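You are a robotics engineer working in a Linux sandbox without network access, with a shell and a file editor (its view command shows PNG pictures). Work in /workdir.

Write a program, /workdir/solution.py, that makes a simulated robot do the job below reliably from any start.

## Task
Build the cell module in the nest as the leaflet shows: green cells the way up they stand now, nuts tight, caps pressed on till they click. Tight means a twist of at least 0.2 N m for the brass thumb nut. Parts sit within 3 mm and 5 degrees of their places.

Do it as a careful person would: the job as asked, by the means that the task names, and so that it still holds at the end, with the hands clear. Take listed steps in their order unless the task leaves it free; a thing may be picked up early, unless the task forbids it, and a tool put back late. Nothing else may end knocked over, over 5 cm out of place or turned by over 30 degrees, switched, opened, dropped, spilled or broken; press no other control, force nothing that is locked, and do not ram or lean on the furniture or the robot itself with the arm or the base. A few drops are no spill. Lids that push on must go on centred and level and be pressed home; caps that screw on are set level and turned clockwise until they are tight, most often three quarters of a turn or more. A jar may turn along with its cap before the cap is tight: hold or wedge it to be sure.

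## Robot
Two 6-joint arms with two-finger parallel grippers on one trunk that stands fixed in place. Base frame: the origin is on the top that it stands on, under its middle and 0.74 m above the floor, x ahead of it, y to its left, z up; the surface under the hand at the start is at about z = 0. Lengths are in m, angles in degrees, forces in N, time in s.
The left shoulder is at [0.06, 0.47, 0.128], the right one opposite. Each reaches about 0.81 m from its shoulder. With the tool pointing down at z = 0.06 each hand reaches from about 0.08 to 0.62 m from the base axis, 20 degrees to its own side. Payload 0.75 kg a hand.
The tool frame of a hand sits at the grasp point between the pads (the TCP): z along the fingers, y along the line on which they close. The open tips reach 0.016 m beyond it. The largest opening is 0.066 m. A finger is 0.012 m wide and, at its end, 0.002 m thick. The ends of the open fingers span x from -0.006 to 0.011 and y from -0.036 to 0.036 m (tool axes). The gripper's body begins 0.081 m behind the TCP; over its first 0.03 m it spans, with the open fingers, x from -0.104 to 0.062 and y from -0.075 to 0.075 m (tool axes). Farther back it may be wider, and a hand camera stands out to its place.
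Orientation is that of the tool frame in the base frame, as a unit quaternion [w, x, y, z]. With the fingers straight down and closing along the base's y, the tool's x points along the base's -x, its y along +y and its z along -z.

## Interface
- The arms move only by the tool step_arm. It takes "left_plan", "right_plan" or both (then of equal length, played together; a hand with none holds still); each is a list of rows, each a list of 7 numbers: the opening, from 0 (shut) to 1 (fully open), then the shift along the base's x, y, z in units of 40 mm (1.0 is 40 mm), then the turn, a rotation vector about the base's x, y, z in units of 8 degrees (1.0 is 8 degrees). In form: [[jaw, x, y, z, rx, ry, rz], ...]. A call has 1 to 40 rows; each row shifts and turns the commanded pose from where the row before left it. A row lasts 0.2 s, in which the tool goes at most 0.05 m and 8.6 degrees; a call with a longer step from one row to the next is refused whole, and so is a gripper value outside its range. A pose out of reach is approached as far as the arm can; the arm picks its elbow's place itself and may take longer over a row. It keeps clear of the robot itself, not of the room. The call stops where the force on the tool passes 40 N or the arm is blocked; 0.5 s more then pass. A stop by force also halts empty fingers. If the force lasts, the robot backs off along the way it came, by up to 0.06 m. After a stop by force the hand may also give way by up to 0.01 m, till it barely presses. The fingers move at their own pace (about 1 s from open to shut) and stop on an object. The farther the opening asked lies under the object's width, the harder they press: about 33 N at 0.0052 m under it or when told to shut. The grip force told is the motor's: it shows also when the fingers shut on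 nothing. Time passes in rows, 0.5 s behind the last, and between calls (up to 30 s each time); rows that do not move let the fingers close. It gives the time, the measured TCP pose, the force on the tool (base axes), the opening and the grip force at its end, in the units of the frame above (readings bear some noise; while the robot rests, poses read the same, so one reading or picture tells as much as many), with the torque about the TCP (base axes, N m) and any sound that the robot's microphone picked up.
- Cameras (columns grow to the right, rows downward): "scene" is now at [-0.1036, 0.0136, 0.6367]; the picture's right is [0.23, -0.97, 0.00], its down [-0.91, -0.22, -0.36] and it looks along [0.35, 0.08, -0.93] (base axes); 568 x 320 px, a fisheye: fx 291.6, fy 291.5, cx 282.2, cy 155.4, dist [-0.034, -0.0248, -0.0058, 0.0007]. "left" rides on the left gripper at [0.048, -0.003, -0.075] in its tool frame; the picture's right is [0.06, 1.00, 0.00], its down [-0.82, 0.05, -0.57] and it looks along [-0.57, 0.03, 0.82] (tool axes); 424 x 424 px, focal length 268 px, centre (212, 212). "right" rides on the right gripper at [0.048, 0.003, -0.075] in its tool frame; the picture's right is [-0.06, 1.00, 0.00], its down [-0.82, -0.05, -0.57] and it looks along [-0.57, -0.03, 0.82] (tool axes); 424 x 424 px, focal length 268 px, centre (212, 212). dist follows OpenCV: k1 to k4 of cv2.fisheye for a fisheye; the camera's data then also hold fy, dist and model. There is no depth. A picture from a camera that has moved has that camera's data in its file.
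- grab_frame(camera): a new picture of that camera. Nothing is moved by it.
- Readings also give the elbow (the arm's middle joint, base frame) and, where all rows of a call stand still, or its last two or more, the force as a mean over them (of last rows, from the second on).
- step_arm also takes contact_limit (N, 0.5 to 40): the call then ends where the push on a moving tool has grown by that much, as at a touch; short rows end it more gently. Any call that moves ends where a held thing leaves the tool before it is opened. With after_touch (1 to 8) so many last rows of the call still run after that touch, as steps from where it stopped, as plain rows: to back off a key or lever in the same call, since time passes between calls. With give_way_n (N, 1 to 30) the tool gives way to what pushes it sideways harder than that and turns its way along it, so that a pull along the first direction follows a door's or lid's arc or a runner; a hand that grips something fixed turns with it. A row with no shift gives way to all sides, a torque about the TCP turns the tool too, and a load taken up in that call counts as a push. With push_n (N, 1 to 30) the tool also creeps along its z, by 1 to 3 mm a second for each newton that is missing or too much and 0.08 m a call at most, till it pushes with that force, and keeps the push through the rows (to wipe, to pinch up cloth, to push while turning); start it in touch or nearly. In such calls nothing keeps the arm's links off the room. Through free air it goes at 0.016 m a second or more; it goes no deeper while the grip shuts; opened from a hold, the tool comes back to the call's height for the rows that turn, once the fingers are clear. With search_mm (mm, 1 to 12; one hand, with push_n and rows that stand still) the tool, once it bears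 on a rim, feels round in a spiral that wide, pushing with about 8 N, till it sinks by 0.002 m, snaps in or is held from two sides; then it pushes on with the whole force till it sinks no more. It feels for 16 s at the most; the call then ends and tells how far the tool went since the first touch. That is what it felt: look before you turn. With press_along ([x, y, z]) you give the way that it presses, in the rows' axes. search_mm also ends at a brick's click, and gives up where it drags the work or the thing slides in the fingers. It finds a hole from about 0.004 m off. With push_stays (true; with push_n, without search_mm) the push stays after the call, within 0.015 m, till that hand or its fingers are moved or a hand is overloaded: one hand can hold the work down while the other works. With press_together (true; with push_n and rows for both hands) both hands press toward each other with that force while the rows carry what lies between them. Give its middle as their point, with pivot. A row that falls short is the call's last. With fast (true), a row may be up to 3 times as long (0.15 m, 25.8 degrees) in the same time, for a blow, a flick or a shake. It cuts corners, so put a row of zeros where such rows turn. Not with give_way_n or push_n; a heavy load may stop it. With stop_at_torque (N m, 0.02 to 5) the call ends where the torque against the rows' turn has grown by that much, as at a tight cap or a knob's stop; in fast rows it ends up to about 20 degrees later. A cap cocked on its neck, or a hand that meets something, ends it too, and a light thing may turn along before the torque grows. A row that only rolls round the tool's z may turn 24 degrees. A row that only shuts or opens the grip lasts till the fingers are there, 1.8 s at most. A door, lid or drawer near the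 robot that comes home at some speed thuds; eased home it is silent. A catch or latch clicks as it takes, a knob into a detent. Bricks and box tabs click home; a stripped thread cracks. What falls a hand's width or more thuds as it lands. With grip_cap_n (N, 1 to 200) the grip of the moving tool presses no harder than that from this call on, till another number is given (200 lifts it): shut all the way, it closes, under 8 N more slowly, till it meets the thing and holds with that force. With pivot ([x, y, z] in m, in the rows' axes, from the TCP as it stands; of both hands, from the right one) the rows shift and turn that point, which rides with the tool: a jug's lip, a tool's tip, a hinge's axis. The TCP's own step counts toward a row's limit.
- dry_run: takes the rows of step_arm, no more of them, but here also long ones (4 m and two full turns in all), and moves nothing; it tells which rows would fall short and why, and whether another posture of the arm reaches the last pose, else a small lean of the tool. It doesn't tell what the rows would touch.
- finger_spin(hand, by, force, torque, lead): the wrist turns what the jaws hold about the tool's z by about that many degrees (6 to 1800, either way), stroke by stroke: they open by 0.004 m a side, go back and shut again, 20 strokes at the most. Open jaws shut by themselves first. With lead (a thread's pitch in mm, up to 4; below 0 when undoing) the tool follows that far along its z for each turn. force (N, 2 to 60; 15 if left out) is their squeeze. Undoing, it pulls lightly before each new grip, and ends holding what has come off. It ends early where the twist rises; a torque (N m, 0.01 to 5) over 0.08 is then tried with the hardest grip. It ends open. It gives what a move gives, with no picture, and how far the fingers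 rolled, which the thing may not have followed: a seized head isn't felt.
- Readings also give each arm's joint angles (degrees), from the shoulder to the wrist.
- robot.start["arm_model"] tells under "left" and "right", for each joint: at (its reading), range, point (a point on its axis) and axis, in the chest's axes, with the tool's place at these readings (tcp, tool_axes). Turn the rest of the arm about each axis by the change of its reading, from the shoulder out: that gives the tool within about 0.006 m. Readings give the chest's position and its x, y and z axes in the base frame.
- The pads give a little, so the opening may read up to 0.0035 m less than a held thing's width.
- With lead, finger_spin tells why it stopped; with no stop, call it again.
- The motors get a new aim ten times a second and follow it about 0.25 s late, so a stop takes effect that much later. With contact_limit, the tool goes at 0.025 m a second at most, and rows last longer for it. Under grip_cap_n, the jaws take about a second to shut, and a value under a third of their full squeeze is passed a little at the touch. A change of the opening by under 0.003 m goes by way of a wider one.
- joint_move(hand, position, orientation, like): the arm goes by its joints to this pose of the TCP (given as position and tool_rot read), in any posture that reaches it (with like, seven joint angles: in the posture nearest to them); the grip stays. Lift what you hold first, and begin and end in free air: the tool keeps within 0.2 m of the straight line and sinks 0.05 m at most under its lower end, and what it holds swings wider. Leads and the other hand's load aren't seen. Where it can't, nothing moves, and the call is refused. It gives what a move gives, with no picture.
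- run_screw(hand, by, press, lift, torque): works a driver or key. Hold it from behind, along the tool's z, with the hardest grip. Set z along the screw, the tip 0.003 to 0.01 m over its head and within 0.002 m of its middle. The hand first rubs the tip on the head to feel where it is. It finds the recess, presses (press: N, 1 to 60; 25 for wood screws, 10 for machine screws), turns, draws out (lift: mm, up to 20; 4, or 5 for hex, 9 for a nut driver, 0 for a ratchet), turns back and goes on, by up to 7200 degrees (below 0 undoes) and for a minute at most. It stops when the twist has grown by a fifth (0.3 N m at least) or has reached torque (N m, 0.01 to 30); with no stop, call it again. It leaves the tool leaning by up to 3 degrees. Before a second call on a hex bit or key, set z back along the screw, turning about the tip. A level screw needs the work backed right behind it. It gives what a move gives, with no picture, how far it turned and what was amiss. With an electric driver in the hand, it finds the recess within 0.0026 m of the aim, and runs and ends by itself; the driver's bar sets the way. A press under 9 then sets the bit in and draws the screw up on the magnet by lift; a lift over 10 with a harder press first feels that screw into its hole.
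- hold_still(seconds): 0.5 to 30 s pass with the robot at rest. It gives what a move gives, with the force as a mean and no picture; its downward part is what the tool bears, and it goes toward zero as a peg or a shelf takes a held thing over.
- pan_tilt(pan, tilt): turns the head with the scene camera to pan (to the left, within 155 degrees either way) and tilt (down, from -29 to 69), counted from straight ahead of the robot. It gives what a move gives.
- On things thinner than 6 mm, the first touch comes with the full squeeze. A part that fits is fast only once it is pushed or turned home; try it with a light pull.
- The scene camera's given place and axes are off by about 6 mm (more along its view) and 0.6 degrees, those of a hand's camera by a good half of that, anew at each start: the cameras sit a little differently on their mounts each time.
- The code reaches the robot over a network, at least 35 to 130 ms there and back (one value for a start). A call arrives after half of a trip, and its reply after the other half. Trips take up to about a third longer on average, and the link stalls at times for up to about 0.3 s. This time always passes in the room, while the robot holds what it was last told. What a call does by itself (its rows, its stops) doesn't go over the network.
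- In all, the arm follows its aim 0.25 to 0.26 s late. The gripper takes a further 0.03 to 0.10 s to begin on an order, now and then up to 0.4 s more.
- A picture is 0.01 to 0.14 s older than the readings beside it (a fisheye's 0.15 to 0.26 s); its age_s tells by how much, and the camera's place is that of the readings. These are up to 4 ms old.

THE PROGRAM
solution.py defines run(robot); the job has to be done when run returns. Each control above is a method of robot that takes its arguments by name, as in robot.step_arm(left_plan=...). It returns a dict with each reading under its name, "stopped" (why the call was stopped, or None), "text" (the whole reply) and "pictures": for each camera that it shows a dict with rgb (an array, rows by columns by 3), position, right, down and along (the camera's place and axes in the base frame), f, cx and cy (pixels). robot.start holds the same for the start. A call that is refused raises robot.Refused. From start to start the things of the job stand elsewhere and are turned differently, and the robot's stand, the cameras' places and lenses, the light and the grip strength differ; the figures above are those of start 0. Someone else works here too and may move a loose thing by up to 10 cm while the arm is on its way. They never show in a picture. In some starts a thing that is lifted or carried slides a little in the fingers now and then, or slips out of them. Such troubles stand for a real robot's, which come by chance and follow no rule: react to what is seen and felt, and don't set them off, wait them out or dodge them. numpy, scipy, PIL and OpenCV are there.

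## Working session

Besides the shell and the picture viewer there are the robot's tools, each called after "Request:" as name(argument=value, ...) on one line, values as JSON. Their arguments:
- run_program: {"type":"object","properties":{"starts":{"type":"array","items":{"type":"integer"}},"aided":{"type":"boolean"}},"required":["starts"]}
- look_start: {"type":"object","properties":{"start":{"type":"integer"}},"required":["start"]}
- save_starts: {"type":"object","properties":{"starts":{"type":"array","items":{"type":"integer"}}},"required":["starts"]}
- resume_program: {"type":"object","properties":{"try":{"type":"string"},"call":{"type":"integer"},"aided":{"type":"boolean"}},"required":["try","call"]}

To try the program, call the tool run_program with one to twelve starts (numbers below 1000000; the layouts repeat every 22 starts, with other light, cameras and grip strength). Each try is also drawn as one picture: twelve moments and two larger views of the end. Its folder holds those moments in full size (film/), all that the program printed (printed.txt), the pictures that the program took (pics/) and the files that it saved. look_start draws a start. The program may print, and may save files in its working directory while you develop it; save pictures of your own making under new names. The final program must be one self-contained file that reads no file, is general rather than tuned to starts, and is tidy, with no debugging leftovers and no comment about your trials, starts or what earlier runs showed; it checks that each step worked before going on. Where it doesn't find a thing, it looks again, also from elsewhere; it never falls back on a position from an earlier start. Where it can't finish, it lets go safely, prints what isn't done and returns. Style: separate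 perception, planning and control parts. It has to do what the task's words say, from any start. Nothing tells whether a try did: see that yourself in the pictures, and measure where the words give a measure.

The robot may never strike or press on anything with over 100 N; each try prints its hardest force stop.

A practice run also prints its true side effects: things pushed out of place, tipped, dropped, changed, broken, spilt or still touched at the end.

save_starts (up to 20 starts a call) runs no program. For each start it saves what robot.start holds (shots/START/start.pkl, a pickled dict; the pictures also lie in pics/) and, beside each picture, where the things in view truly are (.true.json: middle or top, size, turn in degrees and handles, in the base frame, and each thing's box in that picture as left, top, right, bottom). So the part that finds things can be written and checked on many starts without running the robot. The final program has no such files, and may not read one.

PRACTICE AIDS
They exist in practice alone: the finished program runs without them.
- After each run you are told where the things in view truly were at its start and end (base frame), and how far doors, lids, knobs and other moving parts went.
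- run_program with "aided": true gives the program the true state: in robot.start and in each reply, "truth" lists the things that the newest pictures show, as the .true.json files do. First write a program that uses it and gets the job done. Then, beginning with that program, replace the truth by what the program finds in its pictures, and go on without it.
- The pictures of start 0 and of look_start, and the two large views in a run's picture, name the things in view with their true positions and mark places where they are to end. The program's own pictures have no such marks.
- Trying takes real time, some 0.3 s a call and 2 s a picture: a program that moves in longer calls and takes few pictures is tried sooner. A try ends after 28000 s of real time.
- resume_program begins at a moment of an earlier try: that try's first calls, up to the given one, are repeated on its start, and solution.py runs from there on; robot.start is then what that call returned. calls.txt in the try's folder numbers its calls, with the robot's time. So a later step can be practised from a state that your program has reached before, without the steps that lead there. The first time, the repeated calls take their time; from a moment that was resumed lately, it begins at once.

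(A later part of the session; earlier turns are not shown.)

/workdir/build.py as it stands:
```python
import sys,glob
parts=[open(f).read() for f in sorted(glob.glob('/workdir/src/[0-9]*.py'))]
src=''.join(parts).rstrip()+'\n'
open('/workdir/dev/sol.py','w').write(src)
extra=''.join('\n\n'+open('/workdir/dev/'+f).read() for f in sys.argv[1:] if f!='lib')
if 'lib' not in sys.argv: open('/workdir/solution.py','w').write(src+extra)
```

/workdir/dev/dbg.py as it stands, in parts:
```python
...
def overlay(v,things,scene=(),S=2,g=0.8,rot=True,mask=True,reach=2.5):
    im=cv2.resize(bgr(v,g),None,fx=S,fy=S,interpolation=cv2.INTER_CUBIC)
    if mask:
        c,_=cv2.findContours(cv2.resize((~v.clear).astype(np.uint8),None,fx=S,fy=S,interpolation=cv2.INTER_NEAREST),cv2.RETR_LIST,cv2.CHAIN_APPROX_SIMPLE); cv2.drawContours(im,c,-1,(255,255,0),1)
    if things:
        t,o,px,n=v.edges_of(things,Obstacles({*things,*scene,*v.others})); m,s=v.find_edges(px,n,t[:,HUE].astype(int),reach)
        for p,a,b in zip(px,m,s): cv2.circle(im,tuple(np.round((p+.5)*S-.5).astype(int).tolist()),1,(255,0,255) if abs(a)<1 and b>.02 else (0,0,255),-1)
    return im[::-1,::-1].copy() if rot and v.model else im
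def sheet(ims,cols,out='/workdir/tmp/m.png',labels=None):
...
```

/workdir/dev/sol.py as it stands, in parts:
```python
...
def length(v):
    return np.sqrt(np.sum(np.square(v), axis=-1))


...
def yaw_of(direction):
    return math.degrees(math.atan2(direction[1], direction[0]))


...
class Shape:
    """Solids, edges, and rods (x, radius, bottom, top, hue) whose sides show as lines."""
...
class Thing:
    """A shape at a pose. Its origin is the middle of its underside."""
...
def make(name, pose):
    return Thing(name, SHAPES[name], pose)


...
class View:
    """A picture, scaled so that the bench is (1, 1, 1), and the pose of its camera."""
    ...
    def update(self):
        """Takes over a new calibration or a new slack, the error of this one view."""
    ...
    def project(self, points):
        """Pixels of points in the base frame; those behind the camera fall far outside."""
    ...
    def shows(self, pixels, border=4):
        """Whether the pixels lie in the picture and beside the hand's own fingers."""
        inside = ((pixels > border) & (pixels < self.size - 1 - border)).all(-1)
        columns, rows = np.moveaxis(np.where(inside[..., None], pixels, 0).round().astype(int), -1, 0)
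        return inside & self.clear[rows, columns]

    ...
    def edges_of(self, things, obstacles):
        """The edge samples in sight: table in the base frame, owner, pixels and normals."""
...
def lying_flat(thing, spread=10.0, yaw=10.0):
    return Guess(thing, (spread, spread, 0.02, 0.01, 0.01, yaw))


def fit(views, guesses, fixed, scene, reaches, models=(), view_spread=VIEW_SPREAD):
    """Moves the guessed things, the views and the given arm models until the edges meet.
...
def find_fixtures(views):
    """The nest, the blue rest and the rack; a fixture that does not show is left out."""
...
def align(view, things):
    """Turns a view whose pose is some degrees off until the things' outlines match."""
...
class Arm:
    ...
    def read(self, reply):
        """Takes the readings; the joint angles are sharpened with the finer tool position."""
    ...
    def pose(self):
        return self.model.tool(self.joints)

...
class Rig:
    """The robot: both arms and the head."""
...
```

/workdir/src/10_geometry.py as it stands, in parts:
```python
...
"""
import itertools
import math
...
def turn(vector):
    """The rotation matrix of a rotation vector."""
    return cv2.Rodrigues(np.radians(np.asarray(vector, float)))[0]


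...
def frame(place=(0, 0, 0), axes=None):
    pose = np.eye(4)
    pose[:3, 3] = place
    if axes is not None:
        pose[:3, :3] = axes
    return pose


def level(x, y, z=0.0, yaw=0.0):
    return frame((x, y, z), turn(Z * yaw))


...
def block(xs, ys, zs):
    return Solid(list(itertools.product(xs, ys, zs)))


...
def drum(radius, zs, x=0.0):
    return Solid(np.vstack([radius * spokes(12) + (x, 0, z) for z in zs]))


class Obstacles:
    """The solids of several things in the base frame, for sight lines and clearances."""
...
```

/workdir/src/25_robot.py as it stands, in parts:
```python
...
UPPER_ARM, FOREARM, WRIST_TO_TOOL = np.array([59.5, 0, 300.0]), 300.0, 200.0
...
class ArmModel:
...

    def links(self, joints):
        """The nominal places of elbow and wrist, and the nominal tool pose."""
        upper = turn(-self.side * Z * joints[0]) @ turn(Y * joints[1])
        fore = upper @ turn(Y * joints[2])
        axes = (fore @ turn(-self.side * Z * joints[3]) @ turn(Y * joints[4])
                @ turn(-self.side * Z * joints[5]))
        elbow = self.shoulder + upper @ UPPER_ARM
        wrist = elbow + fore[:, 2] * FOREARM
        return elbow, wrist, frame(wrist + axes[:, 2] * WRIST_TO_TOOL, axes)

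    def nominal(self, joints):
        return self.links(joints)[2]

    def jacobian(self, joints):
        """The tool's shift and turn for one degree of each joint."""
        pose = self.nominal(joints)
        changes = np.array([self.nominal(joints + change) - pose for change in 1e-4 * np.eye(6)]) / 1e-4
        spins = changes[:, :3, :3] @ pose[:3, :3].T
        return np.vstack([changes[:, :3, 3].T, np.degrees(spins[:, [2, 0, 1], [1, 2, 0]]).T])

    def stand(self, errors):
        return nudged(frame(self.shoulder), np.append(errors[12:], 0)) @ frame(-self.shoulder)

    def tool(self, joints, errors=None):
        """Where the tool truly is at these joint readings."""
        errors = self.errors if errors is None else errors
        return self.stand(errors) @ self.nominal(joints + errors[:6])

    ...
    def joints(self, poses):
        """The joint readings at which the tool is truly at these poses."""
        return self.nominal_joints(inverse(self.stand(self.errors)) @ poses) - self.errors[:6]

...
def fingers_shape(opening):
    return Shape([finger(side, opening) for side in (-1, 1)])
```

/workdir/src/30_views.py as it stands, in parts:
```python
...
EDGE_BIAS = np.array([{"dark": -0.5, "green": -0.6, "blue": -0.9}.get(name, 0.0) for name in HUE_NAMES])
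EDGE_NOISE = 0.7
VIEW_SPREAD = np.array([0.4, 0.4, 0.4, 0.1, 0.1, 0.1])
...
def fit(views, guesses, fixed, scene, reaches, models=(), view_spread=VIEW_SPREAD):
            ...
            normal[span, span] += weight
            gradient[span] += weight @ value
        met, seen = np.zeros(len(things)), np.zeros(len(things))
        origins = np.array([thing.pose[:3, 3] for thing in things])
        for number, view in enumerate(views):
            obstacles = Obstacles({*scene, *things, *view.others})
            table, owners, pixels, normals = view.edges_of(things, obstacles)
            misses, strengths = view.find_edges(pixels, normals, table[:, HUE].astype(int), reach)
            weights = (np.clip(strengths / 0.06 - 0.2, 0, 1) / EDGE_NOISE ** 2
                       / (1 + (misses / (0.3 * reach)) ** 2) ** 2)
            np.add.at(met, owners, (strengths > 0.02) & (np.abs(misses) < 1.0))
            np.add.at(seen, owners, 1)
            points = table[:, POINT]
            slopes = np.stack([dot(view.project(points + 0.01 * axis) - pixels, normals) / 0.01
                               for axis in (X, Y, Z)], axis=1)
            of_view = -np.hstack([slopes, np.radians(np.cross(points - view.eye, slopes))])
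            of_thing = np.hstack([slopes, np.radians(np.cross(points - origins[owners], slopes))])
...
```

View /workdir/start0/pics/000_scene.png

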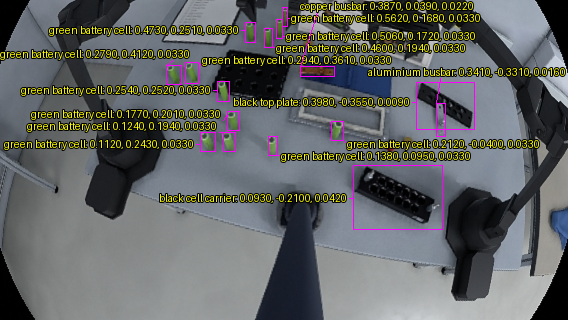

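```bash
cd /workdir && cat > dev/load.py <<'E'
from dbg import *
import glob
def records(path):
    out=[]
    with open(path+'/rec.pkl','rb') as f:
        while True:
            try: n,k,r=pickle.load(f)
            except EOFError: break
            if isinstance(r,dict):
                for p in r.get('pictures',{}).values(): p['rgb']=cv2.imdecode(np.frombuffer(p.pop('png'),np.uint8),1)
            out.append((n,k,r))
    return out
class Dummy: pass
def survey_dir(s): return glob.glob('/workdir/runs/00[89]_start%d'%s)[0]
def load(path):
    if isinstance(path,int): path=survey_dir(path)
    rec=records(path); d=Dummy(); d.start=rec[0][2]; rig=Rig(d); views=[]; truth={}
    for n,k,r in rec:
        if not isinstance(r,dict): continue
        for t in r.get('truth') or []: truth[t['name']]=t
        if n=='grab_frame':
            c=k['camera']; p=r['pictures'][c]
            if c=='scene': v=View(p)
            else: a=rig.arms[c]; v=View(p,a.model,a.joints,a.opening)
            v.cam=c; v.rgb=p['rgb']; v.arm_joints={h:a.joints for h,a in rig.arms.items()}; views.append(v)
        elif 'clock' in r:
            for a in rig.arms.values(): a.read(r)
    return rig,views,truth
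E
cd dev && python -c "
from load import *
t=time.time(); rig,views,truth=load(0); print(time.time()-t,len(views))
for k,v in truth.items(): print(v)
sheet([v.rgb[::-1,::-1,::-1][::1,::1] for v in views[1:11]]+[cv2.resize(views[0].rgb[...,::-1],(424,239))],4)
"
```

```text
0.8598401546478271 21
{'name': 'black cell carrier', 'centre': [0.093, -0.21, 0.042], 'size': [0.19, 0.058, 0.084], 'yaw': 77.0, 'tilt': 0, 'foot_top_z': [0.0, 0.085]}
{'name': 'green battery cell', 'centre': [0.138, 0.095, 0.033], 'size': [0.018, 0.018, 0.065], 'yaw': 58.0, 'tilt': 0, 'foot_top_z': [0.0, 0.065]}
{'name': 'black top plate', 'centre': [0.398, -0.355, 0.009], 'size': [0.19, 0.058, 0.017], 'yaw': 76.0, 'tilt': 0, 'foot_top_z': [0.0, 0.017]}
{'name': 'aluminium busbar', 'centre': [0.341, -0.331, 0.016], 'size': [0.092, 0.022, 0.021], 'yaw': 6.0, 'tilt': 7, 'foot_top_z': [0.0, 0.033]}
{'name': 'copper busbar', 'centre': [0.387, 0.039, 0.022], 'size': [0.092, 0.022, 0.021], 'yaw': 94.0, 'tilt': 8, 'foot_top_z': [0.005, 0.039]}
```

View /workdir/tmp/m.png

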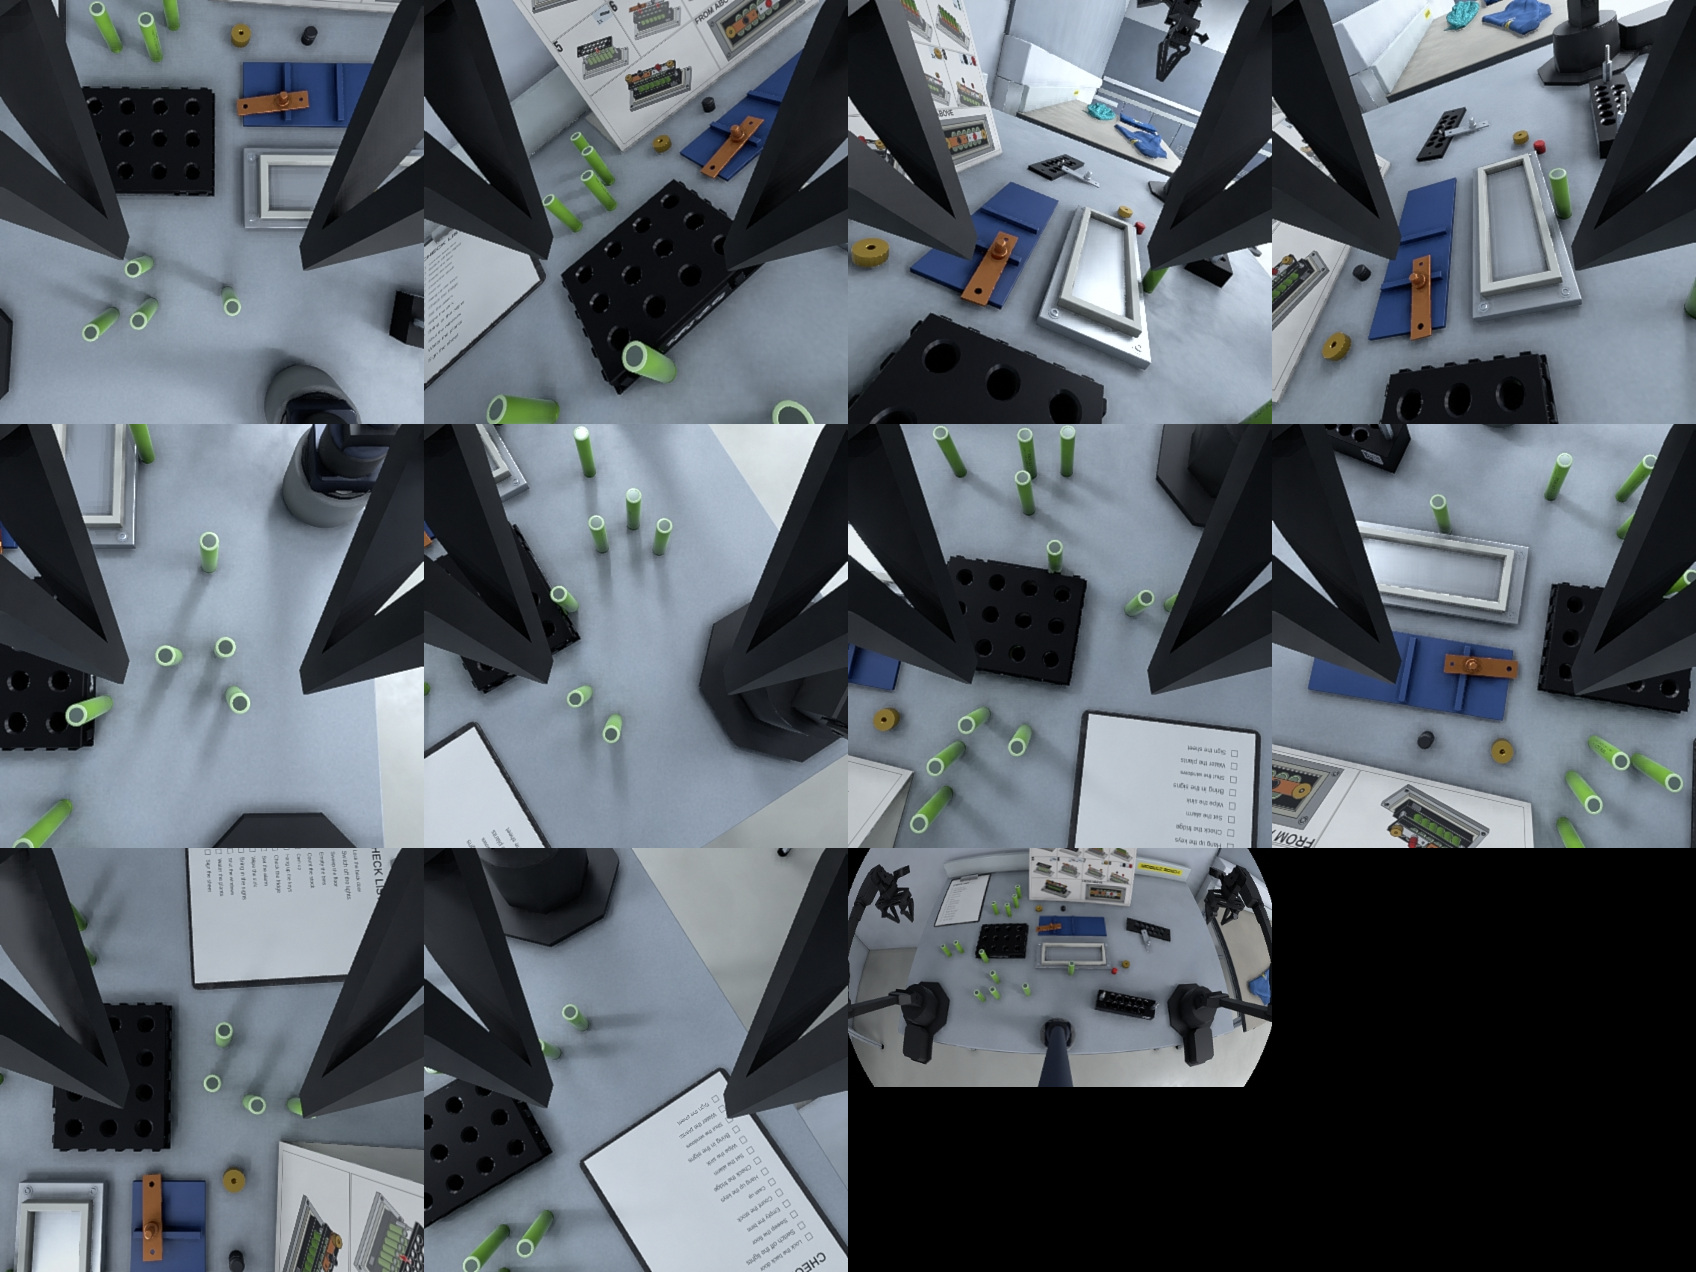

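```bash
cd /workdir && python - <<'E'
import re
s=open('dev/load.py').read()
s=s.replace("views=[]; truth={}","views=[]; truth=[]")
s=s.replace("for t in r.get('truth') or []: truth[t['name']]=t","""for t in r.get('truth') or []:
            truth=[u for u in truth if not(u['name']==t['name'] and ('green' not in t['name'] or np.hypot(*np.subtract(u['centre'],t['centre'])[:2])<0.008))]+[t]""")
open('dev/load.py','w').write(s)
E
cat > dev/c1.py <<'E'
from load import *
s=int(sys.argv[1])
rig,views,truth=load(s); sv=views[0]
t=time.time()
fx=find_fixtures([sv]); print(time.time()-t,{k:(v.pose[:3,3],yaw_of(v.pose[:3,0])) for k,v in fx.items()})
fx.pop('rack',None)
things=list(fx.values())
print(fit([sv],[lying_flat(t) for t in things],[],[],(3,3,2,2),view_spread=np.array([4,4,6,.5,.5,.5])), sv.slack)
print({k:(v.pose[:3,3],yaw_of(v.pose[:3,0])) for k,v in fx.items()})
ims=[]
for hand,arm in rig.arms.items():
    hv=[v for v in views if v.cam==hand]
    done=[]
    for v in [hv[3],hv[2],hv[7],hv[0]]:
        t=time.time(); v.update(); align(v,things); t1=time.time()-t; sl=v.slack.copy()
        done.append(v)
        r=fit(done,[lying_flat(t,3,1) for t in things],[],[],(9,7,5,3,2),models=[arm.model])
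        print(hand,'%.2f %.2f'%(t1,time.time()-t),sl,r,arm.model.errors)
    for v in hv: v.update()
    ims+=[overlay(v,things,S=1) for v in hv[:4]+hv[6:10]]
sheet(ims,4)
E
cd dev && python c1.py 0
```

```text
3.8597841262817383 {'nest': (array([278., -50.,   0.]), -90.0), 'rest': (array([408., -52.,   0.]), -90.0), 'rack': (array([336., 186.,   0.]), -90.0)}
[(np.float64(0.6783625730994152), 171), (np.float64(0.972972972972973), 111)] [ 2.11  0.06  1.39 -0.06  0.65  0.04]
{'nest': (array([272.07, -50.59,  -0.  ]), -90.25559049135046), 'rest': (array([400.76, -51.79,   0.  ]), -90.14850629193221)}
left 0.76 0.87 [ 0.    0.    0.   -0.08 -0.02 -3.  ] [(np.float64(0.9726027397260274), 219), (np.float64(0.9473684210526315), 95)] [ 0.5  -0.29 -0.09  0.76  0.08 -3.23  0.34  0.23 -0.39  0.04 -0.03  0.04  0.14  0.38  0.17 -0.06  0.03]
left 0.13 0.37 [ 0.    0.    0.   -1.72  2.43 -0.41] [(np.float64(0.7877906976744186), 344), (np.float64(0.5755813953488372), 172)] [ 1.2  -1.4   1.03  1.06  1.4  -0.89 -4.18 -3.9   2.61 -0.31 -0.18  0.06  4.95 -3.24  3.02 -0.13 -0.58]
left 0.19 0.49 [ 0.    0.    0.    0.15 -2.01 -1.98] [(np.float64(0.8057259713701431), 489), (np.float64(0.6801470588235294), 272)] [ 0.87  0.86 -1.08  1.36  1.07 -1.   -0.79 -6.25  7.93 -0.05  0.06  0.08 -0.61  2.14  4.45 -0.36 -1.15]
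left 0.05 0.49 [ 0.    0.    0.   -1.15 -0.06  1.92] [(np.float64(0.8061420345489443), 521), (np.float64(0.7129629629629629), 324)] [ 0.46  0.68  0.08  1.12  0.1  -1.87 -1.35 -4.32  4.87  0.32 -0.01  0.07 -1.27 -0.51  2.93 -0.82 -1.12]
right 1.06 1.19 [ 0.    0.    0.   -0.5  -4.26  4.32] [(np.float64(0.9398907103825137), 183), (np.float64(0.9310344827586207), 87)] [ 1.77  0.37  0.03 -4.3  -0.96 -1.59 -0.98  0.78  0.18  0.08  0.04 -0.03 -0.81  0.91 -0.16 -0.12 -0.12]
right 0.14 0.36 [0. 0. 0. 0. 0. 0.] [(np.float64(0.9046052631578947), 304), (np.float64(0.9401197604790419), 167)] [ 2.46  0.25 -0.1  -4.25 -0.5  -0.5  -0.43 -0.96  1.01  0.29  0.22  0.    0.54  0.43 -0.91 -0.23 -0.2 ]
right 0.17 0.49 [0. 0. 0. 0. 0. 0.] [(np.float64(0.9399538106235565), 433), (np.float64(0.9484126984126984), 252)] [ 2.14  0.63 -0.72 -4.34 -0.14 -0.64 -1.6   0.56  1.96  0.56 -0.02 -0.02 -1.17 -0.68  0.3  -0.29  0.18]
right 0.09 0.44 [0. 0. 0. 0. 0. 0.] [(np.float64(0.9357798165137615), 545), (np.float64(0.9637462235649547), 331)] [ 2.1   0.64 -0.78 -4.28 -0.14 -0.65 -1.54 -0.4   3.13  0.48 -0.03 -0.01 -1.51 -0.83  0.71 -0.31  0.1 ]
```

View /workdir/tmp/m.png

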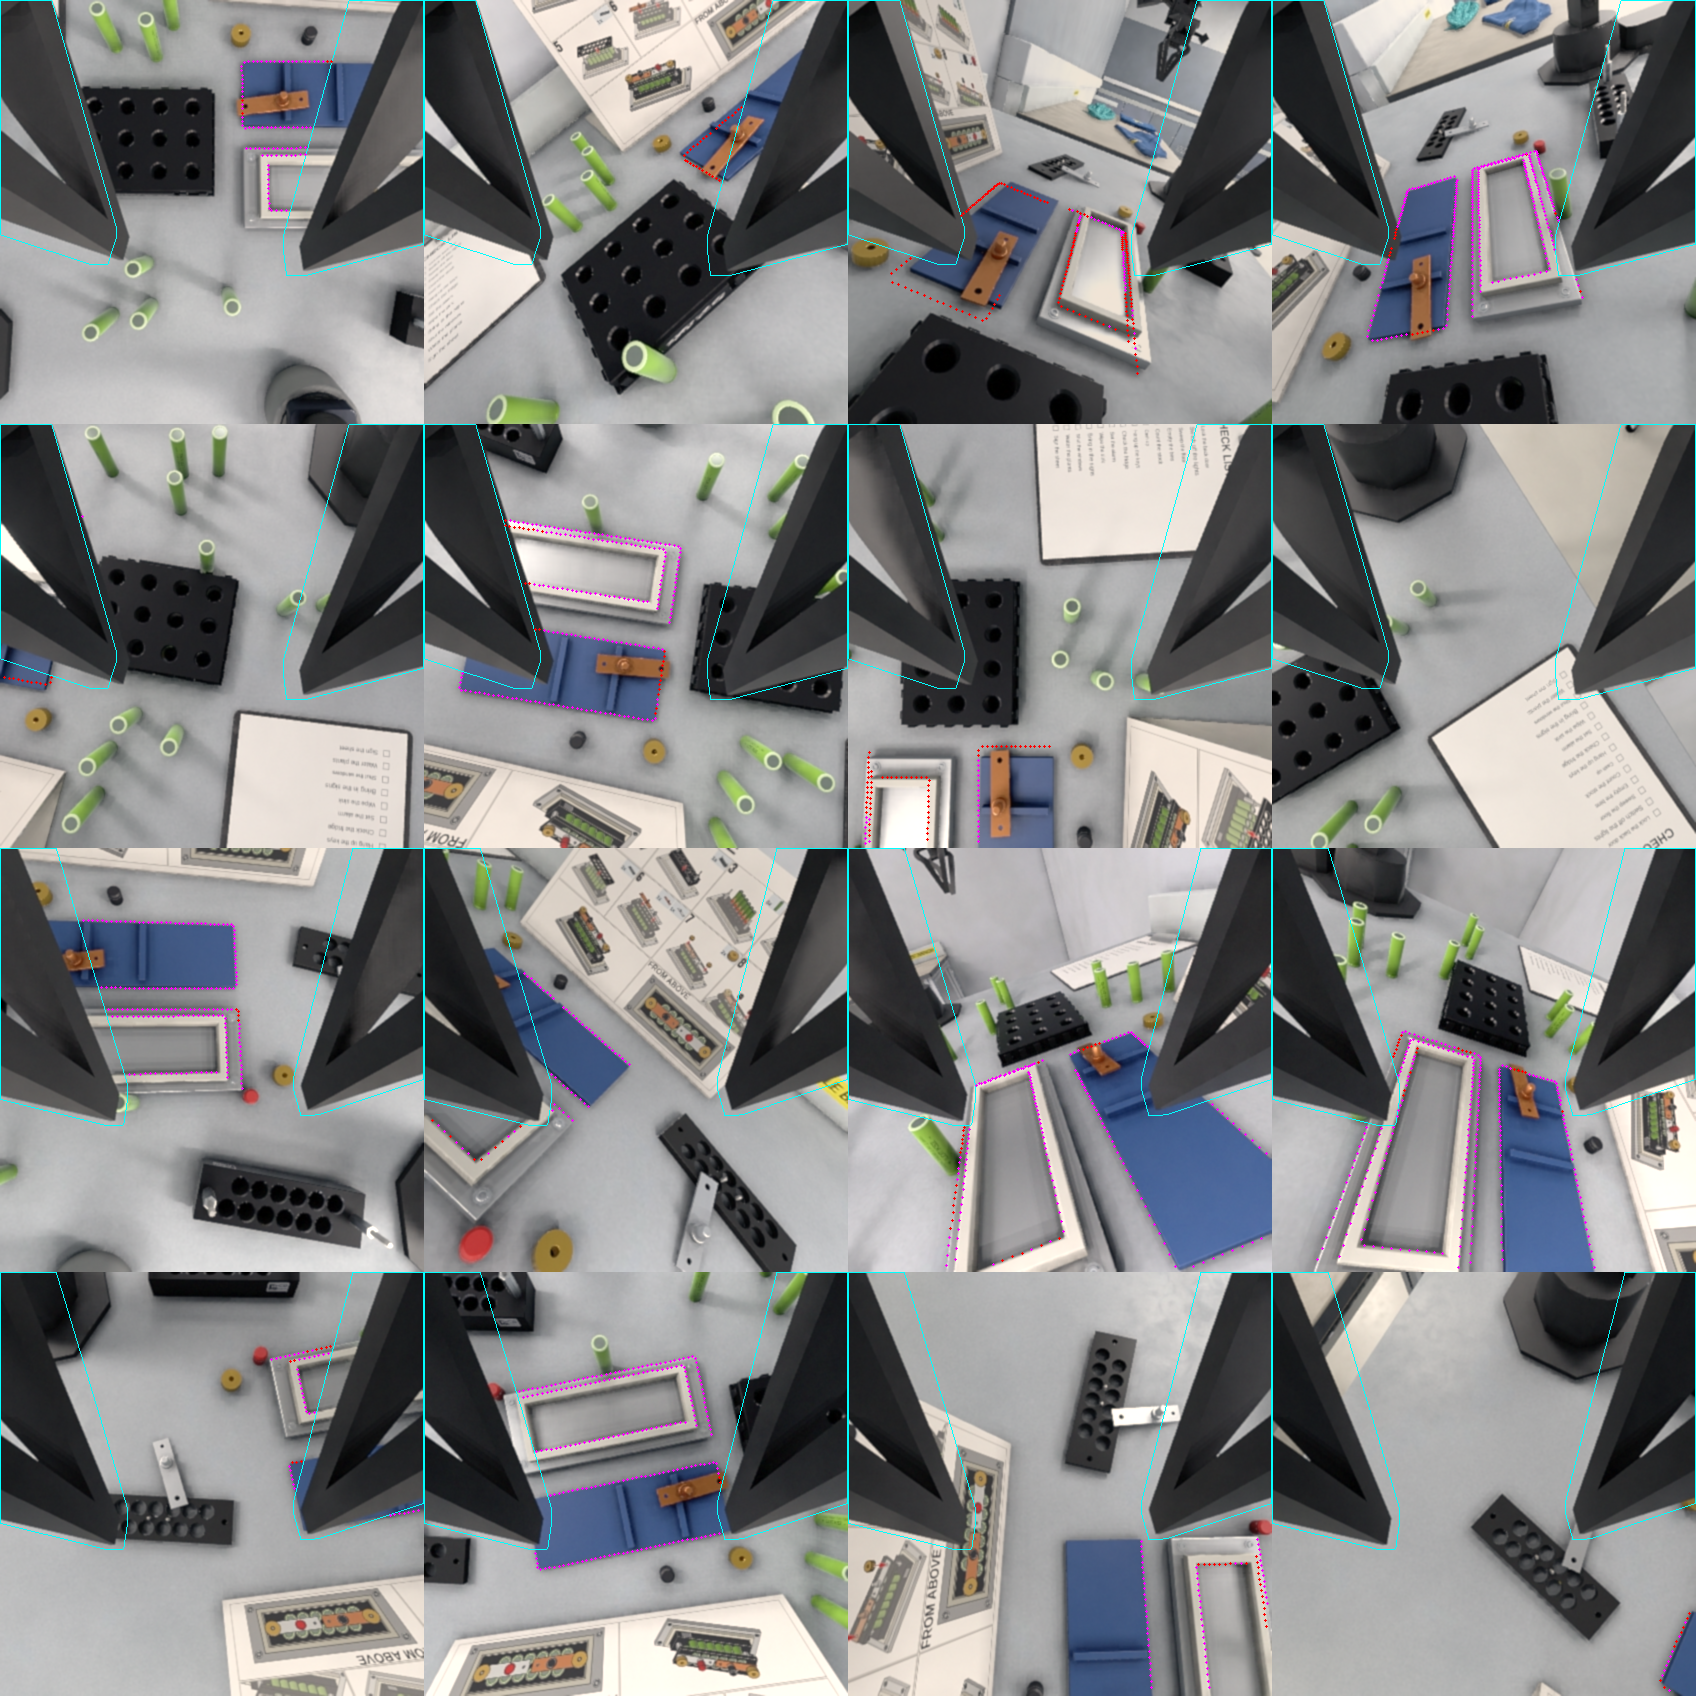

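```bash
cd /workdir && python - <<'E'
s=open('src/25_robot.py').read()
old=s[s.index('    def links(self, joints):'):s.index('    def jacobian')]
new='''    def links(self, joints):
        """The nominal poses of upper arm, forearm and tool."""
        upper = frame(self.shoulder, turn(-self.side * Z * joints[0]) @ turn(Y * joints[1]))
        fore = upper @ frame(UPPER_ARM, turn(Y * joints[2]))
        wrist = (turn(-self.side * Z * joints[3]) @ turn(Y * joints[4])
                 @ turn(-self.side * Z * joints[5]))
        return upper, fore, fore @ frame(FOREARM * Z + WRIST_TO_TOOL * wrist[:, 2], wrist)

    def nominal(self, joints):
        return self.links(joints)[2]

    def body(self, joints, opening):
        """The arm's moving parts as things."""
        shapes = (UPPER_ARM_SHAPE, FOREARM_SHAPE, hand_shape(round(opening)))
        return [Thing("arm", shape, self.stand(self.errors) @ pose)
                for shape, pose in zip(shapes, self.links(joints + self.errors[:6]))]

'''
s=s.replace(old,new)
s+='''@functools.cache
def hand_shape(opening):
    return Shape([block((-104, 62), (-75, 75), (-125, -74)), block((-45, 45), (-45, 45), (-230, -125)),
                  *fingers_shape(opening).solids])


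UPPER_ARM_SHAPE = Shape([block((-35, 35), (-60, 60), (-30, 330)), block((0, 95), (-60, 60), (260, 340))])
FOREARM_SHAPE = Shape([block((-35, 35), (-55, 55), (-30, 320))])
ARM_STAND = Shape([drum(112, (0, 22)), drum(70, (22, 150)), block((-200, 0), (-50, 50), (0, 75))])
MAST = Shape([drum(52, (0, 150)), drum(30, (150, 560))])
STANDS = [Thing("mast", MAST, np.eye(4)), *(Thing("stand", ARM_STAND, level(60, y)) for y in (-470, 470))]


'''
open('src/25_robot.py','w').write(s)
s=open('src/10_geometry.py').read()
s=s.replace("import itertools","import functools\nimport itertools")
open('src/10_geometry.py','w').write(s)
E
python build.py lib
cat > dev/c2.py <<'E'
from load import *
for s in map(int,sys.argv[1:]):
    rig,views,truth=load(s); sv=views[0]
    try: fx=pickle.load(open('../tmp/fx%d.pkl'%s,'rb')); fx={k:make(k,p) for k,p in fx.items()}
    except FileNotFoundError:
        fx=find_fixtures([sv]); fx.pop('rack',None); pickle.dump({k:v.pose for k,v in fx.items()},open('../tmp/fx%d.pkl'%s,'wb'))
    things=list(fx.values()); rest=fx['rest']
    SP=np.array([4,4,6,.5,.5,.5])
    fit([sv],[lying_flat(t) for t in things],[],[],(3,3,2,2),view_spread=SP)
    ims=[]; t=time.time(); alld=[]
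    for hand,arm in rig.arms.items():
        hv=[v for v in views if v.cam==hand]
        cnt=[len(v.edges_of([rest],Obstacles([]))[1]) for v in hv]
        order=[hv[k] for k in np.argsort(cnt)[::-1] if cnt[k]>25]
        fit(order[:1],[],[rest],[],(40,30,20,10,5),models=[arm.model])
        for v in hv: v.update()
        fit(order,[],[rest],[],(30,20,12,8,5,3),models=[arm.model])
        alld+=order
    r=fit(alld,[lying_flat(t,5,1) for t in things],[],[],(4,3,3,2,2),models=[a.model for a in rig.arms.values()])
    print(s,len(alld),'%.1f'%(time.time()-t),np.array(r).ravel(),'slack',np.abs([v.slack for v in alld]).max(0))
    for a in rig.arms.values(): print('   ',a.model.errors)
    pickle.dump(({k:v.pose for k,v in fx.items()},{h:a.model.errors for h,a in rig.arms.items()}),open('../tmp/cal%d.pkl'%s,'wb'))
    for v in views: v.update()
sheet([overlay(v,things,S=1) for v in alld[:12]],4)
E
cd dev && (python c2.py 0 1 2 3 4 5 6 7 8 9 > ../tmp/o1 & python c2.py 10 11 12 13 14 15 16 17 18 19 > ../tmp/o2; wait; cat ../tmp/o1 ../tmp/o2)
```

```text
0 14 3.2 [   0.9  1221.      0.95  799.  ] slack [0.25 0.2  0.39 0.07 0.05 0.05]
    [-0.15  0.29 -0.12  0.78 -0.87 -3.74  1.5   0.23 -1.71 -0.01  0.03  0.05 -0.87  0.26  2.55  0.01  0.24]
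    [ 1.42  0.63 -0.78 -4.26 -0.17 -0.55 -1.51 -0.41  3.5   0.42 -0.03 -0.   -2.13  0.47  0.43 -0.3   0.08]
1 12 3.0 [   0.62 1281.      0.64  739.  ] slack [0.32 0.21 0.23 0.08 0.15 0.07]
    [  8.21  -3.75  -2.8   -5.74  13.2    5.22   5.06  -7.56 -15.     0.72  -0.59   0.01  -1.14  -1.95   2.96  -0.23  -0.88]
    [-0.93  0.37  0.03  2.49  0.85 -0.97 -0.56 -0.52 -0.69  0.64 -0.21 -0.01  2.09 -1.19  2.53 -0.13 -0.1 ]
2 12 2.6 [   0.83 1278.      0.89  764.  ] slack [0.26 0.22 0.34 0.09 0.07 0.05]
    [ 1.22 -0.23 -0.45 -2.64 -0.11  2.64  3.36  2.09 -3.7   0.21  0.35 -0.06 -4.04  1.36  1.32 -0.11  0.86]
    [-1.39  0.54 -0.01  3.9   1.6  -0.38 -0.85 -2.82  0.49  0.2   0.19  0.03 -0.73 -1.56  0.69  0.18 -0.36]
3 12 2.5 [   0.89 1279.      0.84  812.  ] slack [0.24 0.63 0.51 0.07 0.06 0.09]
    [ 0.13  0.72 -0.41 -0.1   1.12 -2.87  0.97 -1.03 -1.55  0.04 -0.29  0.05  0.02  0.73  0.96 -0.15  0.15]
    [-0.31  0.03  0.06  0.62  1.01  2.89  0.21  2.02 -3.62  0.15 -0.19  0.02 -0.67 -0.25  2.37 -0.23  0.17]
4 12 2.4 [   0.68 1328.      0.87  810.  ] slack [0.89 0.6  0.77 0.23 0.38 0.14]
    [-1.14  0.61 -0.49  2.15  0.65  1.18  0.14  0.96 -0.91  0.18 -0.44 -0.03 -2.61 -5.49  1.36 -0.13  0.18]
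    [  0.41  -1.69   1.84  -3.04  -1.42  -1.73   1.    -0.75 -11.68   0.1    0.09  -0.01  -4.39   7.96  -0.29   0.64   1.47]
5 11 2.2 [   0.88 1057.      1.    846.  ] slack [0.19 0.19 0.35 0.07 0.09 0.1 ]
    [ 0.01  0.71 -0.07 -0.38 -0.2  -2.74  3.98 -1.1  -2.26 -0.07  0.01  0.05 -5.5   3.68  0.41 -0.28  0.02]
    [ 0.04  0.25 -0.7   0.67  0.4  -3.93 -1.18 -0.64  0.06 -0.06 -0.25 -0.05 -3.3   0.69 -0.73  0.08  0.15]
6 12 2.3 [   0.93 1281.      0.99  818.  ] slack [0.28 0.53 0.27 0.06 0.06 0.09]
    [ 1.21  0.6   0.02 -3.    0.13  2.31  1.4  -0.74 -6.03 -0.18 -0.12 -0.02  1.05  0.02  1.56  0.11 -0.2 ]
    [-1.15  0.09 -0.29  2.22  2.7   0.73 -3.47  0.02  0.12 -0.08  0.01  0.01  2.2  -0.09  1.71 -0.12  0.3 ]
7 12 2.8 [   0.85 1257.      0.91  819.  ] slack [0.31 0.39 0.27 0.05 0.05 0.06]
    [-0.16  0.37  0.11 -0.45  0.39  0.32  4.48  1.03 -3.17  0.23 -0.46 -0.02 -0.19  3.13  2.03 -0.15  0.19]
    [-0.17  0.2  -0.14  1.76 -0.55  1.95  3.48  0.   -5.18  0.26  0.1   0.03  1.14  0.35  2.74 -0.14  0.19]
8 12 2.6 [   0.87 1207.      0.92  760.  ] slack [0.25 0.34 0.35 0.06 0.04 0.05]
    [ 0.82  0.84 -0.47 -3.76  1.47  0.17  0.04  3.59 -5.95  0.27 -0.07 -0.04 -1.05 -3.92  2.08  0.29 -0.17]
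    [ 0.07  0.34 -0.32  1.11 -2.47  1.06  1.9  -0.54 -4.32  0.02  0.09  0.02 -7.43 -3.48  2.03 -0.26  0.02]
9 12 2.1 [   0.78 1175.      0.76  808.  ] slack [0.38 0.51 0.29 0.21 0.09 0.15]
    [ 0.82  0.69 -0.57 -2.33  0.44 -1.44 -5.06 -3.12  4.9   0.1  -0.    0.06  1.82  3.11  2.25  0.23 -1.09]
    [ 0.5  -0.03 -0.01 -1.59  0.47 -5.05 -1.79 -0.09  1.21  0.07 -0.1  -0.07  0.7  -3.52  1.39 -0.28  0.21]
10 12 2.9 [   0.9 1144.     0.9  784. ] slack [0.48 0.25 0.51 0.04 0.08 0.08]
    [ 0.09  0.79 -0.9  -0.58  1.16  1.73  0.01  0.98  1.82  0.14 -0.13 -0.03 -0.51 -0.34  0.62 -0.05  0.24]
    [ 0.51  0.18  0.52 -0.94 -1.04 -0.94 -0.67  2.27 -4.56  0.2   0.17 -0.04 -0.8  -0.46  0.43 -0.04 -0.31]
11 11 2.5 [  0.87 959.     1.   784.  ] slack [0.15 0.24 0.26 0.09 0.09 0.06]
    [ 1.33  0.61 -0.01 -4.03  0.12  0.26  5.46  1.12 -8.92 -0.1   0.02 -0.02 -4.89  2.83  0.38 -0.2   0.23]
    [ 1.02  0.53  0.17 -1.82 -0.15  3.19 -5.38  3.53  3.04 -0.39 -0.04  0.   -2.62  1.99  0.72 -0.04 -0.4 ]
12 12 2.4 [   0.91 1145.      0.91  796.  ] slack [0.36 0.53 0.32 0.06 0.04 0.06]
    [ 0.79  0.71 -0.91 -3.65  1.21 -3.14 -0.81  1.29  5.11  0.46  0.31  0.03 -1.88 -2.01  0.61 -0.09  0.48]
    [ 1.42  0.23  0.02 -3.04 -2.49 -1.24  0.1  -1.12  2.3   0.19  0.28 -0.   -3.1   1.27  1.96 -0.35  0.11]
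13 12 2.4 [   0.83 1130.      0.93  856.  ] slack [0.19 0.25 0.56 0.06 0.07 0.15]
    [-1.35 -0.44  0.49  5.33 -1.5   2.08 -1.21 -2.23  1.12  0.11 -0.24 -0.   -3.17  3.15  0.12 -0.17  0.38]
    [-0.08  0.06  0.31 -0.53  1.    2.72  1.76  0.61  0.37  0.06  0.1   0.03  0.06 -0.46  1.43 -0.1   0.13]
14 12 2.8 [   0.86 1326.      0.96  844.  ] slack [0.2  0.29 0.24 0.05 0.06 0.06]
    [-0.32  0.17 -0.13  2.01 -2.07  2.2   0.02 -2.29  1.47  0.06  0.19 -0.   -1.15  4.13  0.69 -0.03  0.2 ]
    [-1.02  0.   -0.3   2.11  1.6   1.49  1.42  2.11 -3.13  0.05 -0.11 -0.    4.55 -0.3   2.02  0.08  0.53]
15 12 2.2 [   0.48 1184.      0.42  743.  ] slack [0.53 0.24 0.35 0.15 0.24 0.07]
    [ 0.83  0.57 -1.12 -1.61  0.21  3.19  0.95  0.65 -3.4   0.05  0.01 -0.05 -1.92 -7.78  1.87  0.37  0.21]
    [-10.26   0.95  -0.23   7.52   7.07  -8.94   7.12  -7.49  -6.98   0.12  -0.69  -0.03   1.06   3.37   0.3   -1.15  -0.15]
16 12 2.3 [   0.93 1026.      0.94  749.  ] slack [0.17 0.18 0.42 0.06 0.04 0.12]
    [ 1.11  0.73 -0.56 -4.26 -1.55  1.   -2.77  0.56 -1.83  0.07 -0.03 -0.02 -2.92 -1.47  0.49  0.08  0.08]
    [ 0.76  0.61 -0.39 -1.08 -1.86 -0.52 -5.24 -1.05 -3.03  0.21 -0.03  0.   -0.81  1.92  1.71 -0.24 -0.02]
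17 13 2.7 [   0.83 1034.      0.9   891.  ] slack [0.18 0.19 0.41 0.04 0.05 0.06]
    [-0.43  0.39 -0.1  -0.11  0.41 -2.08  3.43  4.19 -3.55  0.15 -0.06 -0.02  1.3   0.    1.52 -0.04  0.22]
    [ 0.06  0.39 -0.02  1.37 -2.34 -1.61  2.51 -3.25 -2.56  0.02  0.02  0.02 -1.04 -1.38  0.39  0.05 -0.19]
18 12 2.5 [   0.95 1182.      0.9   797.  ] slack [0.29 0.21 0.5  0.06 0.05 0.06]
    [-0.83 -0.21  0.39  1.96  1.11 -2.    2.42 -1.87 -1.36  0.01 -0.14  0.05  0.52  0.34  0.6  -0.25  0.33]
    [ 0.55 -0.06 -0.34 -0.74  0.12  0.84 -0.49  2.05 -9.65  0.07 -0.33 -0.01 -2.23 -0.76  1.81 -0.19  0.44]
19 12 2.2 [  0.64 946.     0.56 781.  ] slack [1.44 0.51 0.37 0.2  0.48 0.16]
    [-0.26 -0.32  0.64 -3.41  2.38 -0.48  1.08 -1.76 -1.79  0.11 -0.33  0.03 -1.01 -0.55  0.74  0.02 -0.05]
    [-0.65 -0.7   0.62  2.54  1.65 -1.47 -0.89  2.1  -3.04 -0.18  0.07 -0.04 -1.23 -2.53 -0.34  0.81  0.64]
```

```bash
cd /workdir && python - <<'E'
s=open('src/30_views.py').read()
s=s.replace("np.clip(strengths / 0.06 - 0.2, 0, 1) / EDGE_NOISE ** 2","np.clip(strengths / 0.06 - 0.2, 0, 1) / (EDGE_NOISE * reach) ** 2")
s=s.replace("EDGE_NOISE = 0.7","EDGE_NOISE = 0.35")
open('src/30_views.py','w').write(s)
s=open('dev/c2.py').read()
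s=s.replace("    for a in rig.arms.values(): print('   ',a.model.errors)\n","")
s=s.replace("""        fit(order[:1],[],[rest],[],(40,30,20,10,5),models=[arm.model])
        for v in hv: v.update()
        fit(order,[],[rest],[],(30,20,12,8,5,3),models=[arm.model])""","""        fit(order,[],[rest],[],(60,50,40,30,20,15,10,7,5,3),models=[arm.model])""")
open('dev/c2.py','w').write(s)
E
python build.py lib
cd dev && (python c2.py 0 1 2 3 4 5 6 7 8 9 > ../tmp/o1 & python c2.py 10 11 12 13 14 15 16 17 18 19 > ../tmp/o2; wait; cat ../tmp/o1 ../tmp/o2)
```

```text
0 14 4.1 [   0.9  1221.      0.95  798.  ] slack [0.24 0.14 0.36 0.06 0.05 0.05]
1 12 3.2 [   0.88 1306.      0.89  842.  ] slack [0.24 0.35 0.3  0.06 0.08 0.08]
2 12 3.4 [   0.88 1256.      0.93  762.  ] slack [0.23 0.13 0.28 0.06 0.04 0.05]
3 12 3.4 [   0.89 1284.      0.85  816.  ] slack [0.22 0.26 0.34 0.05 0.07 0.06]
4 12 3.6 [   0.83 1262.      0.91  821.  ] slack [0.29 0.12 0.32 0.07 0.05 0.04]
5 11 3.1 [   0.89 1054.      0.98  848.  ] slack [0.1  0.28 0.35 0.09 0.07 0.09]
6 12 3.9 [   0.94 1279.      0.99  820.  ] slack [0.27 0.5  0.24 0.06 0.06 0.09]
7 12 3.6 [   0.85 1275.      0.9   820.  ] slack [0.22 0.18 0.28 0.05 0.05 0.05]
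8 12 4.1 [   0.86 1206.      0.93  760.  ] slack [0.13 0.31 0.27 0.07 0.06 0.06]
9 12 3.8 [   0.92 1201.      0.86  819.  ] slack [0.25 0.34 0.17 0.06 0.05 0.05]
10 12 4.2 [   0.9 1144.     0.9  785. ] slack [0.44 0.24 0.46 0.04 0.07 0.09]
11 11 3.4 [  0.87 957.     0.99 783.  ] slack [0.15 0.2  0.25 0.1  0.09 0.06]
12 12 3.5 [   0.91 1145.      0.91  795.  ] slack [0.35 0.5  0.32 0.06 0.04 0.06]
13 12 4.3 [   0.83 1128.      0.93  853.  ] slack [0.19 0.24 0.55 0.06 0.06 0.15]
14 12 3.6 [   0.86 1326.      0.96  844.  ] slack [0.19 0.29 0.23 0.05 0.06 0.06]
15 12 4.0 [   0.95 1207.      0.74  820.  ] slack [0.29 0.15 0.32 0.05 0.04 0.06]
16 12 3.6 [   0.93 1026.      0.94  750.  ] slack [0.16 0.18 0.41 0.06 0.04 0.12]
17 13 3.4 [   0.83 1030.      0.9   889.  ] slack [0.2  0.2  0.41 0.05 0.05 0.05]
18 12 3.2 [   0.95 1182.      0.9   798.  ] slack [0.27 0.21 0.48 0.06 0.05 0.06]
19 12 3.4 [   0.89 1062.      0.84  771.  ] slack [0.27 0.23 0.14 0.06 0.07 0.08]
```

```bash
cd /workdir && cat >> dev/load.py <<'E'
def loadcal(s):
    rig,views,truth=load(s)
    fx,err=pickle.load(open('/workdir/tmp/cal%d.pkl'%s,'rb'))
    for h,a in rig.arms.items(): a.model.errors=err[h]
    for v in views: v.update()
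    return rig,views,truth,{k:make(k,p) for k,p in fx.items()}
def crop(v,P,half=60,size=160):
    c=v.project(P); d=(P-v.eye)@v.pose[:3,2]; r=half*v.focal[0]/d; s=size/2/r
    M=np.array([[-s,0,size/2+s*c[0]],[0,-s,size/2+s*c[1]]])
    return cv2.warpAffine(bgr(v),M,(size,size),flags=cv2.INTER_CUBIC)
def nearest_views(views,P,n):
    ok=[v for v in views if v.model and v.shows(v.project(P+np.array([[30,0,0],[-30,0,0],[0,30,0],[0,-30,0]]))).all()]
    return sorted(ok,key=lambda v:length(v.eye-P))[:n]
E
cd dev && python -c "
from load import *
ims=[];lab=[]
for s in range(20):
    rig,views,truth,fx=loadcal(s)
    for t in truth:
        if 'busbar' in t['name']: print(s,t['name'][:3],t['centre'],t['yaw'],t['tilt'],t['foot_top_z'],end='   ')
        if 'alum' in t['name']:
            P=np.array(t['centre'])*1000; nv=nearest_views(views,P,5)
            ims+=[crop(v,P) for v in nv]+[np.zeros((160,160,3),np.uint8)]*(5-len(nv)); lab+=[s]*5
    print()
sheet(ims,10,labels=lab)
"
```

```text
0 alu [0.341, -0.331, 0.016] 6.0 7 [0.0, 0.033]   0 cop [0.387, 0.039, 0.022] 94.0 8 [0.005, 0.039]   
1 alu [0.34, -0.157, 0.017] -71.0 9 [0.0, 0.035]   1 cop [0.431, 0.031, 0.025] -90.0 0 [0.014, 0.035]   
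2 alu [0.394, -0.255, 0.021] -15.0 0 [0.01, 0.031]   2 cop [0.376, -0.134, 0.017] 46.0 0 [0.006, 0.027]   
3 alu [0.344, 0.095, 0.022] 74.0 12 [0.006, 0.038]   3 cop [0.388, -0.1, 0.017] 84.0 0 [0.006, 0.027]   
4 alu [0.373, -0.063, 0.017] -88.0 0 [0.006, 0.027]   4 cop [0.227, 0.139, 0.02] 78.0 12 [0.0, 0.04]   
5 alu [0.313, -0.314, 0.018] 123.0 14 [0.0, 0.036]   5 cop [0.438, -0.026, 0.011] -85.0 0 [0.0, 0.021]   
6 alu [0.388, -0.199, 0.016] -34.0 7 [0.0, 0.032]   6 cop [0.481, 0.299, 0.011] 45.0 0 [0.0, 0.021]   
7 alu [0.324, -0.223, 0.019] 165.0 10 [0.0, 0.037]   7 cop [0.454, 0.035, 0.015] -87.0 51 [0.0, 0.03]   
8 alu [0.283, -0.179, 0.011] 115.0 0 [0.0, 0.021]   8 cop [0.41, 0.001, 0.023] -174.0 26 [0.006, 0.04]   
9 alu [0.432, -0.178, 0.011] 9.0 0 [0.0, 0.021]   9 cop [0.458, 0.122, 0.016] 6.0 6 [0.0, 0.031]   
10 alu [0.291, -0.294, 0.021] 131.0 0 [0.01, 0.031]   10 cop [0.403, -0.065, 0.021] -26.0 8 [0.006, 0.035]   
11 alu [0.292, 0.012, 0.011] 90.0 0 [0.0, 0.021]   11 cop [0.161, 0.058, 0.02] 27.0 12 [0.0, 0.04]   
12 alu [0.428, 0.051, 0.025] 113.0 0 [0.014, 0.035]   12 cop [0.328, -0.159, 0.017] 176.0 17 [0.0, 0.034]   
13 alu [0.271, 0.068, 0.023] -80.0 0 [0.012, 0.033]   13 cop [0.465, 0.167, 0.014] -108.0 9 [0.0, 0.029]   
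14 alu [0.441, -0.204, 0.011] 93.0 0 [0.0, 0.021]   14 cop [0.425, 0.074, 0.02] -17.0 22 [0.006, 0.034]   
15 alu [0.334, -0.07, 0.024] 81.0 1 [0.012, 0.035]   15 cop [0.424, -0.051, 0.021] -129.0 38 [0.006, 0.036]   
16 alu [0.283, 0.06, 0.023] -82.0 0 [0.012, 0.033]   16 cop [0.467, -0.001, 0.014] 108.0 9 [0.0, 0.028]   
17 alu [0.299, 0.107, 0.008] 90.0 110 [-0.006, 0.022]   17 cop [0.381, 0.131, 0.025] -90.0 0 [0.014, 0.035]   
18 alu [0.453, 0.322, 0.011] -112.0 0 [0.0, 0.021]   18 cop [0.43, 0.007, 0.017] -73.0 0 [0.006, 0.027]   
19 alu [0.339, -0.384, 0.021] 152.0 0 [0.01, 0.031]   19 cop [0.267, -0.117, 0.02] -173.0 4 [0.006, 0.034]   
```

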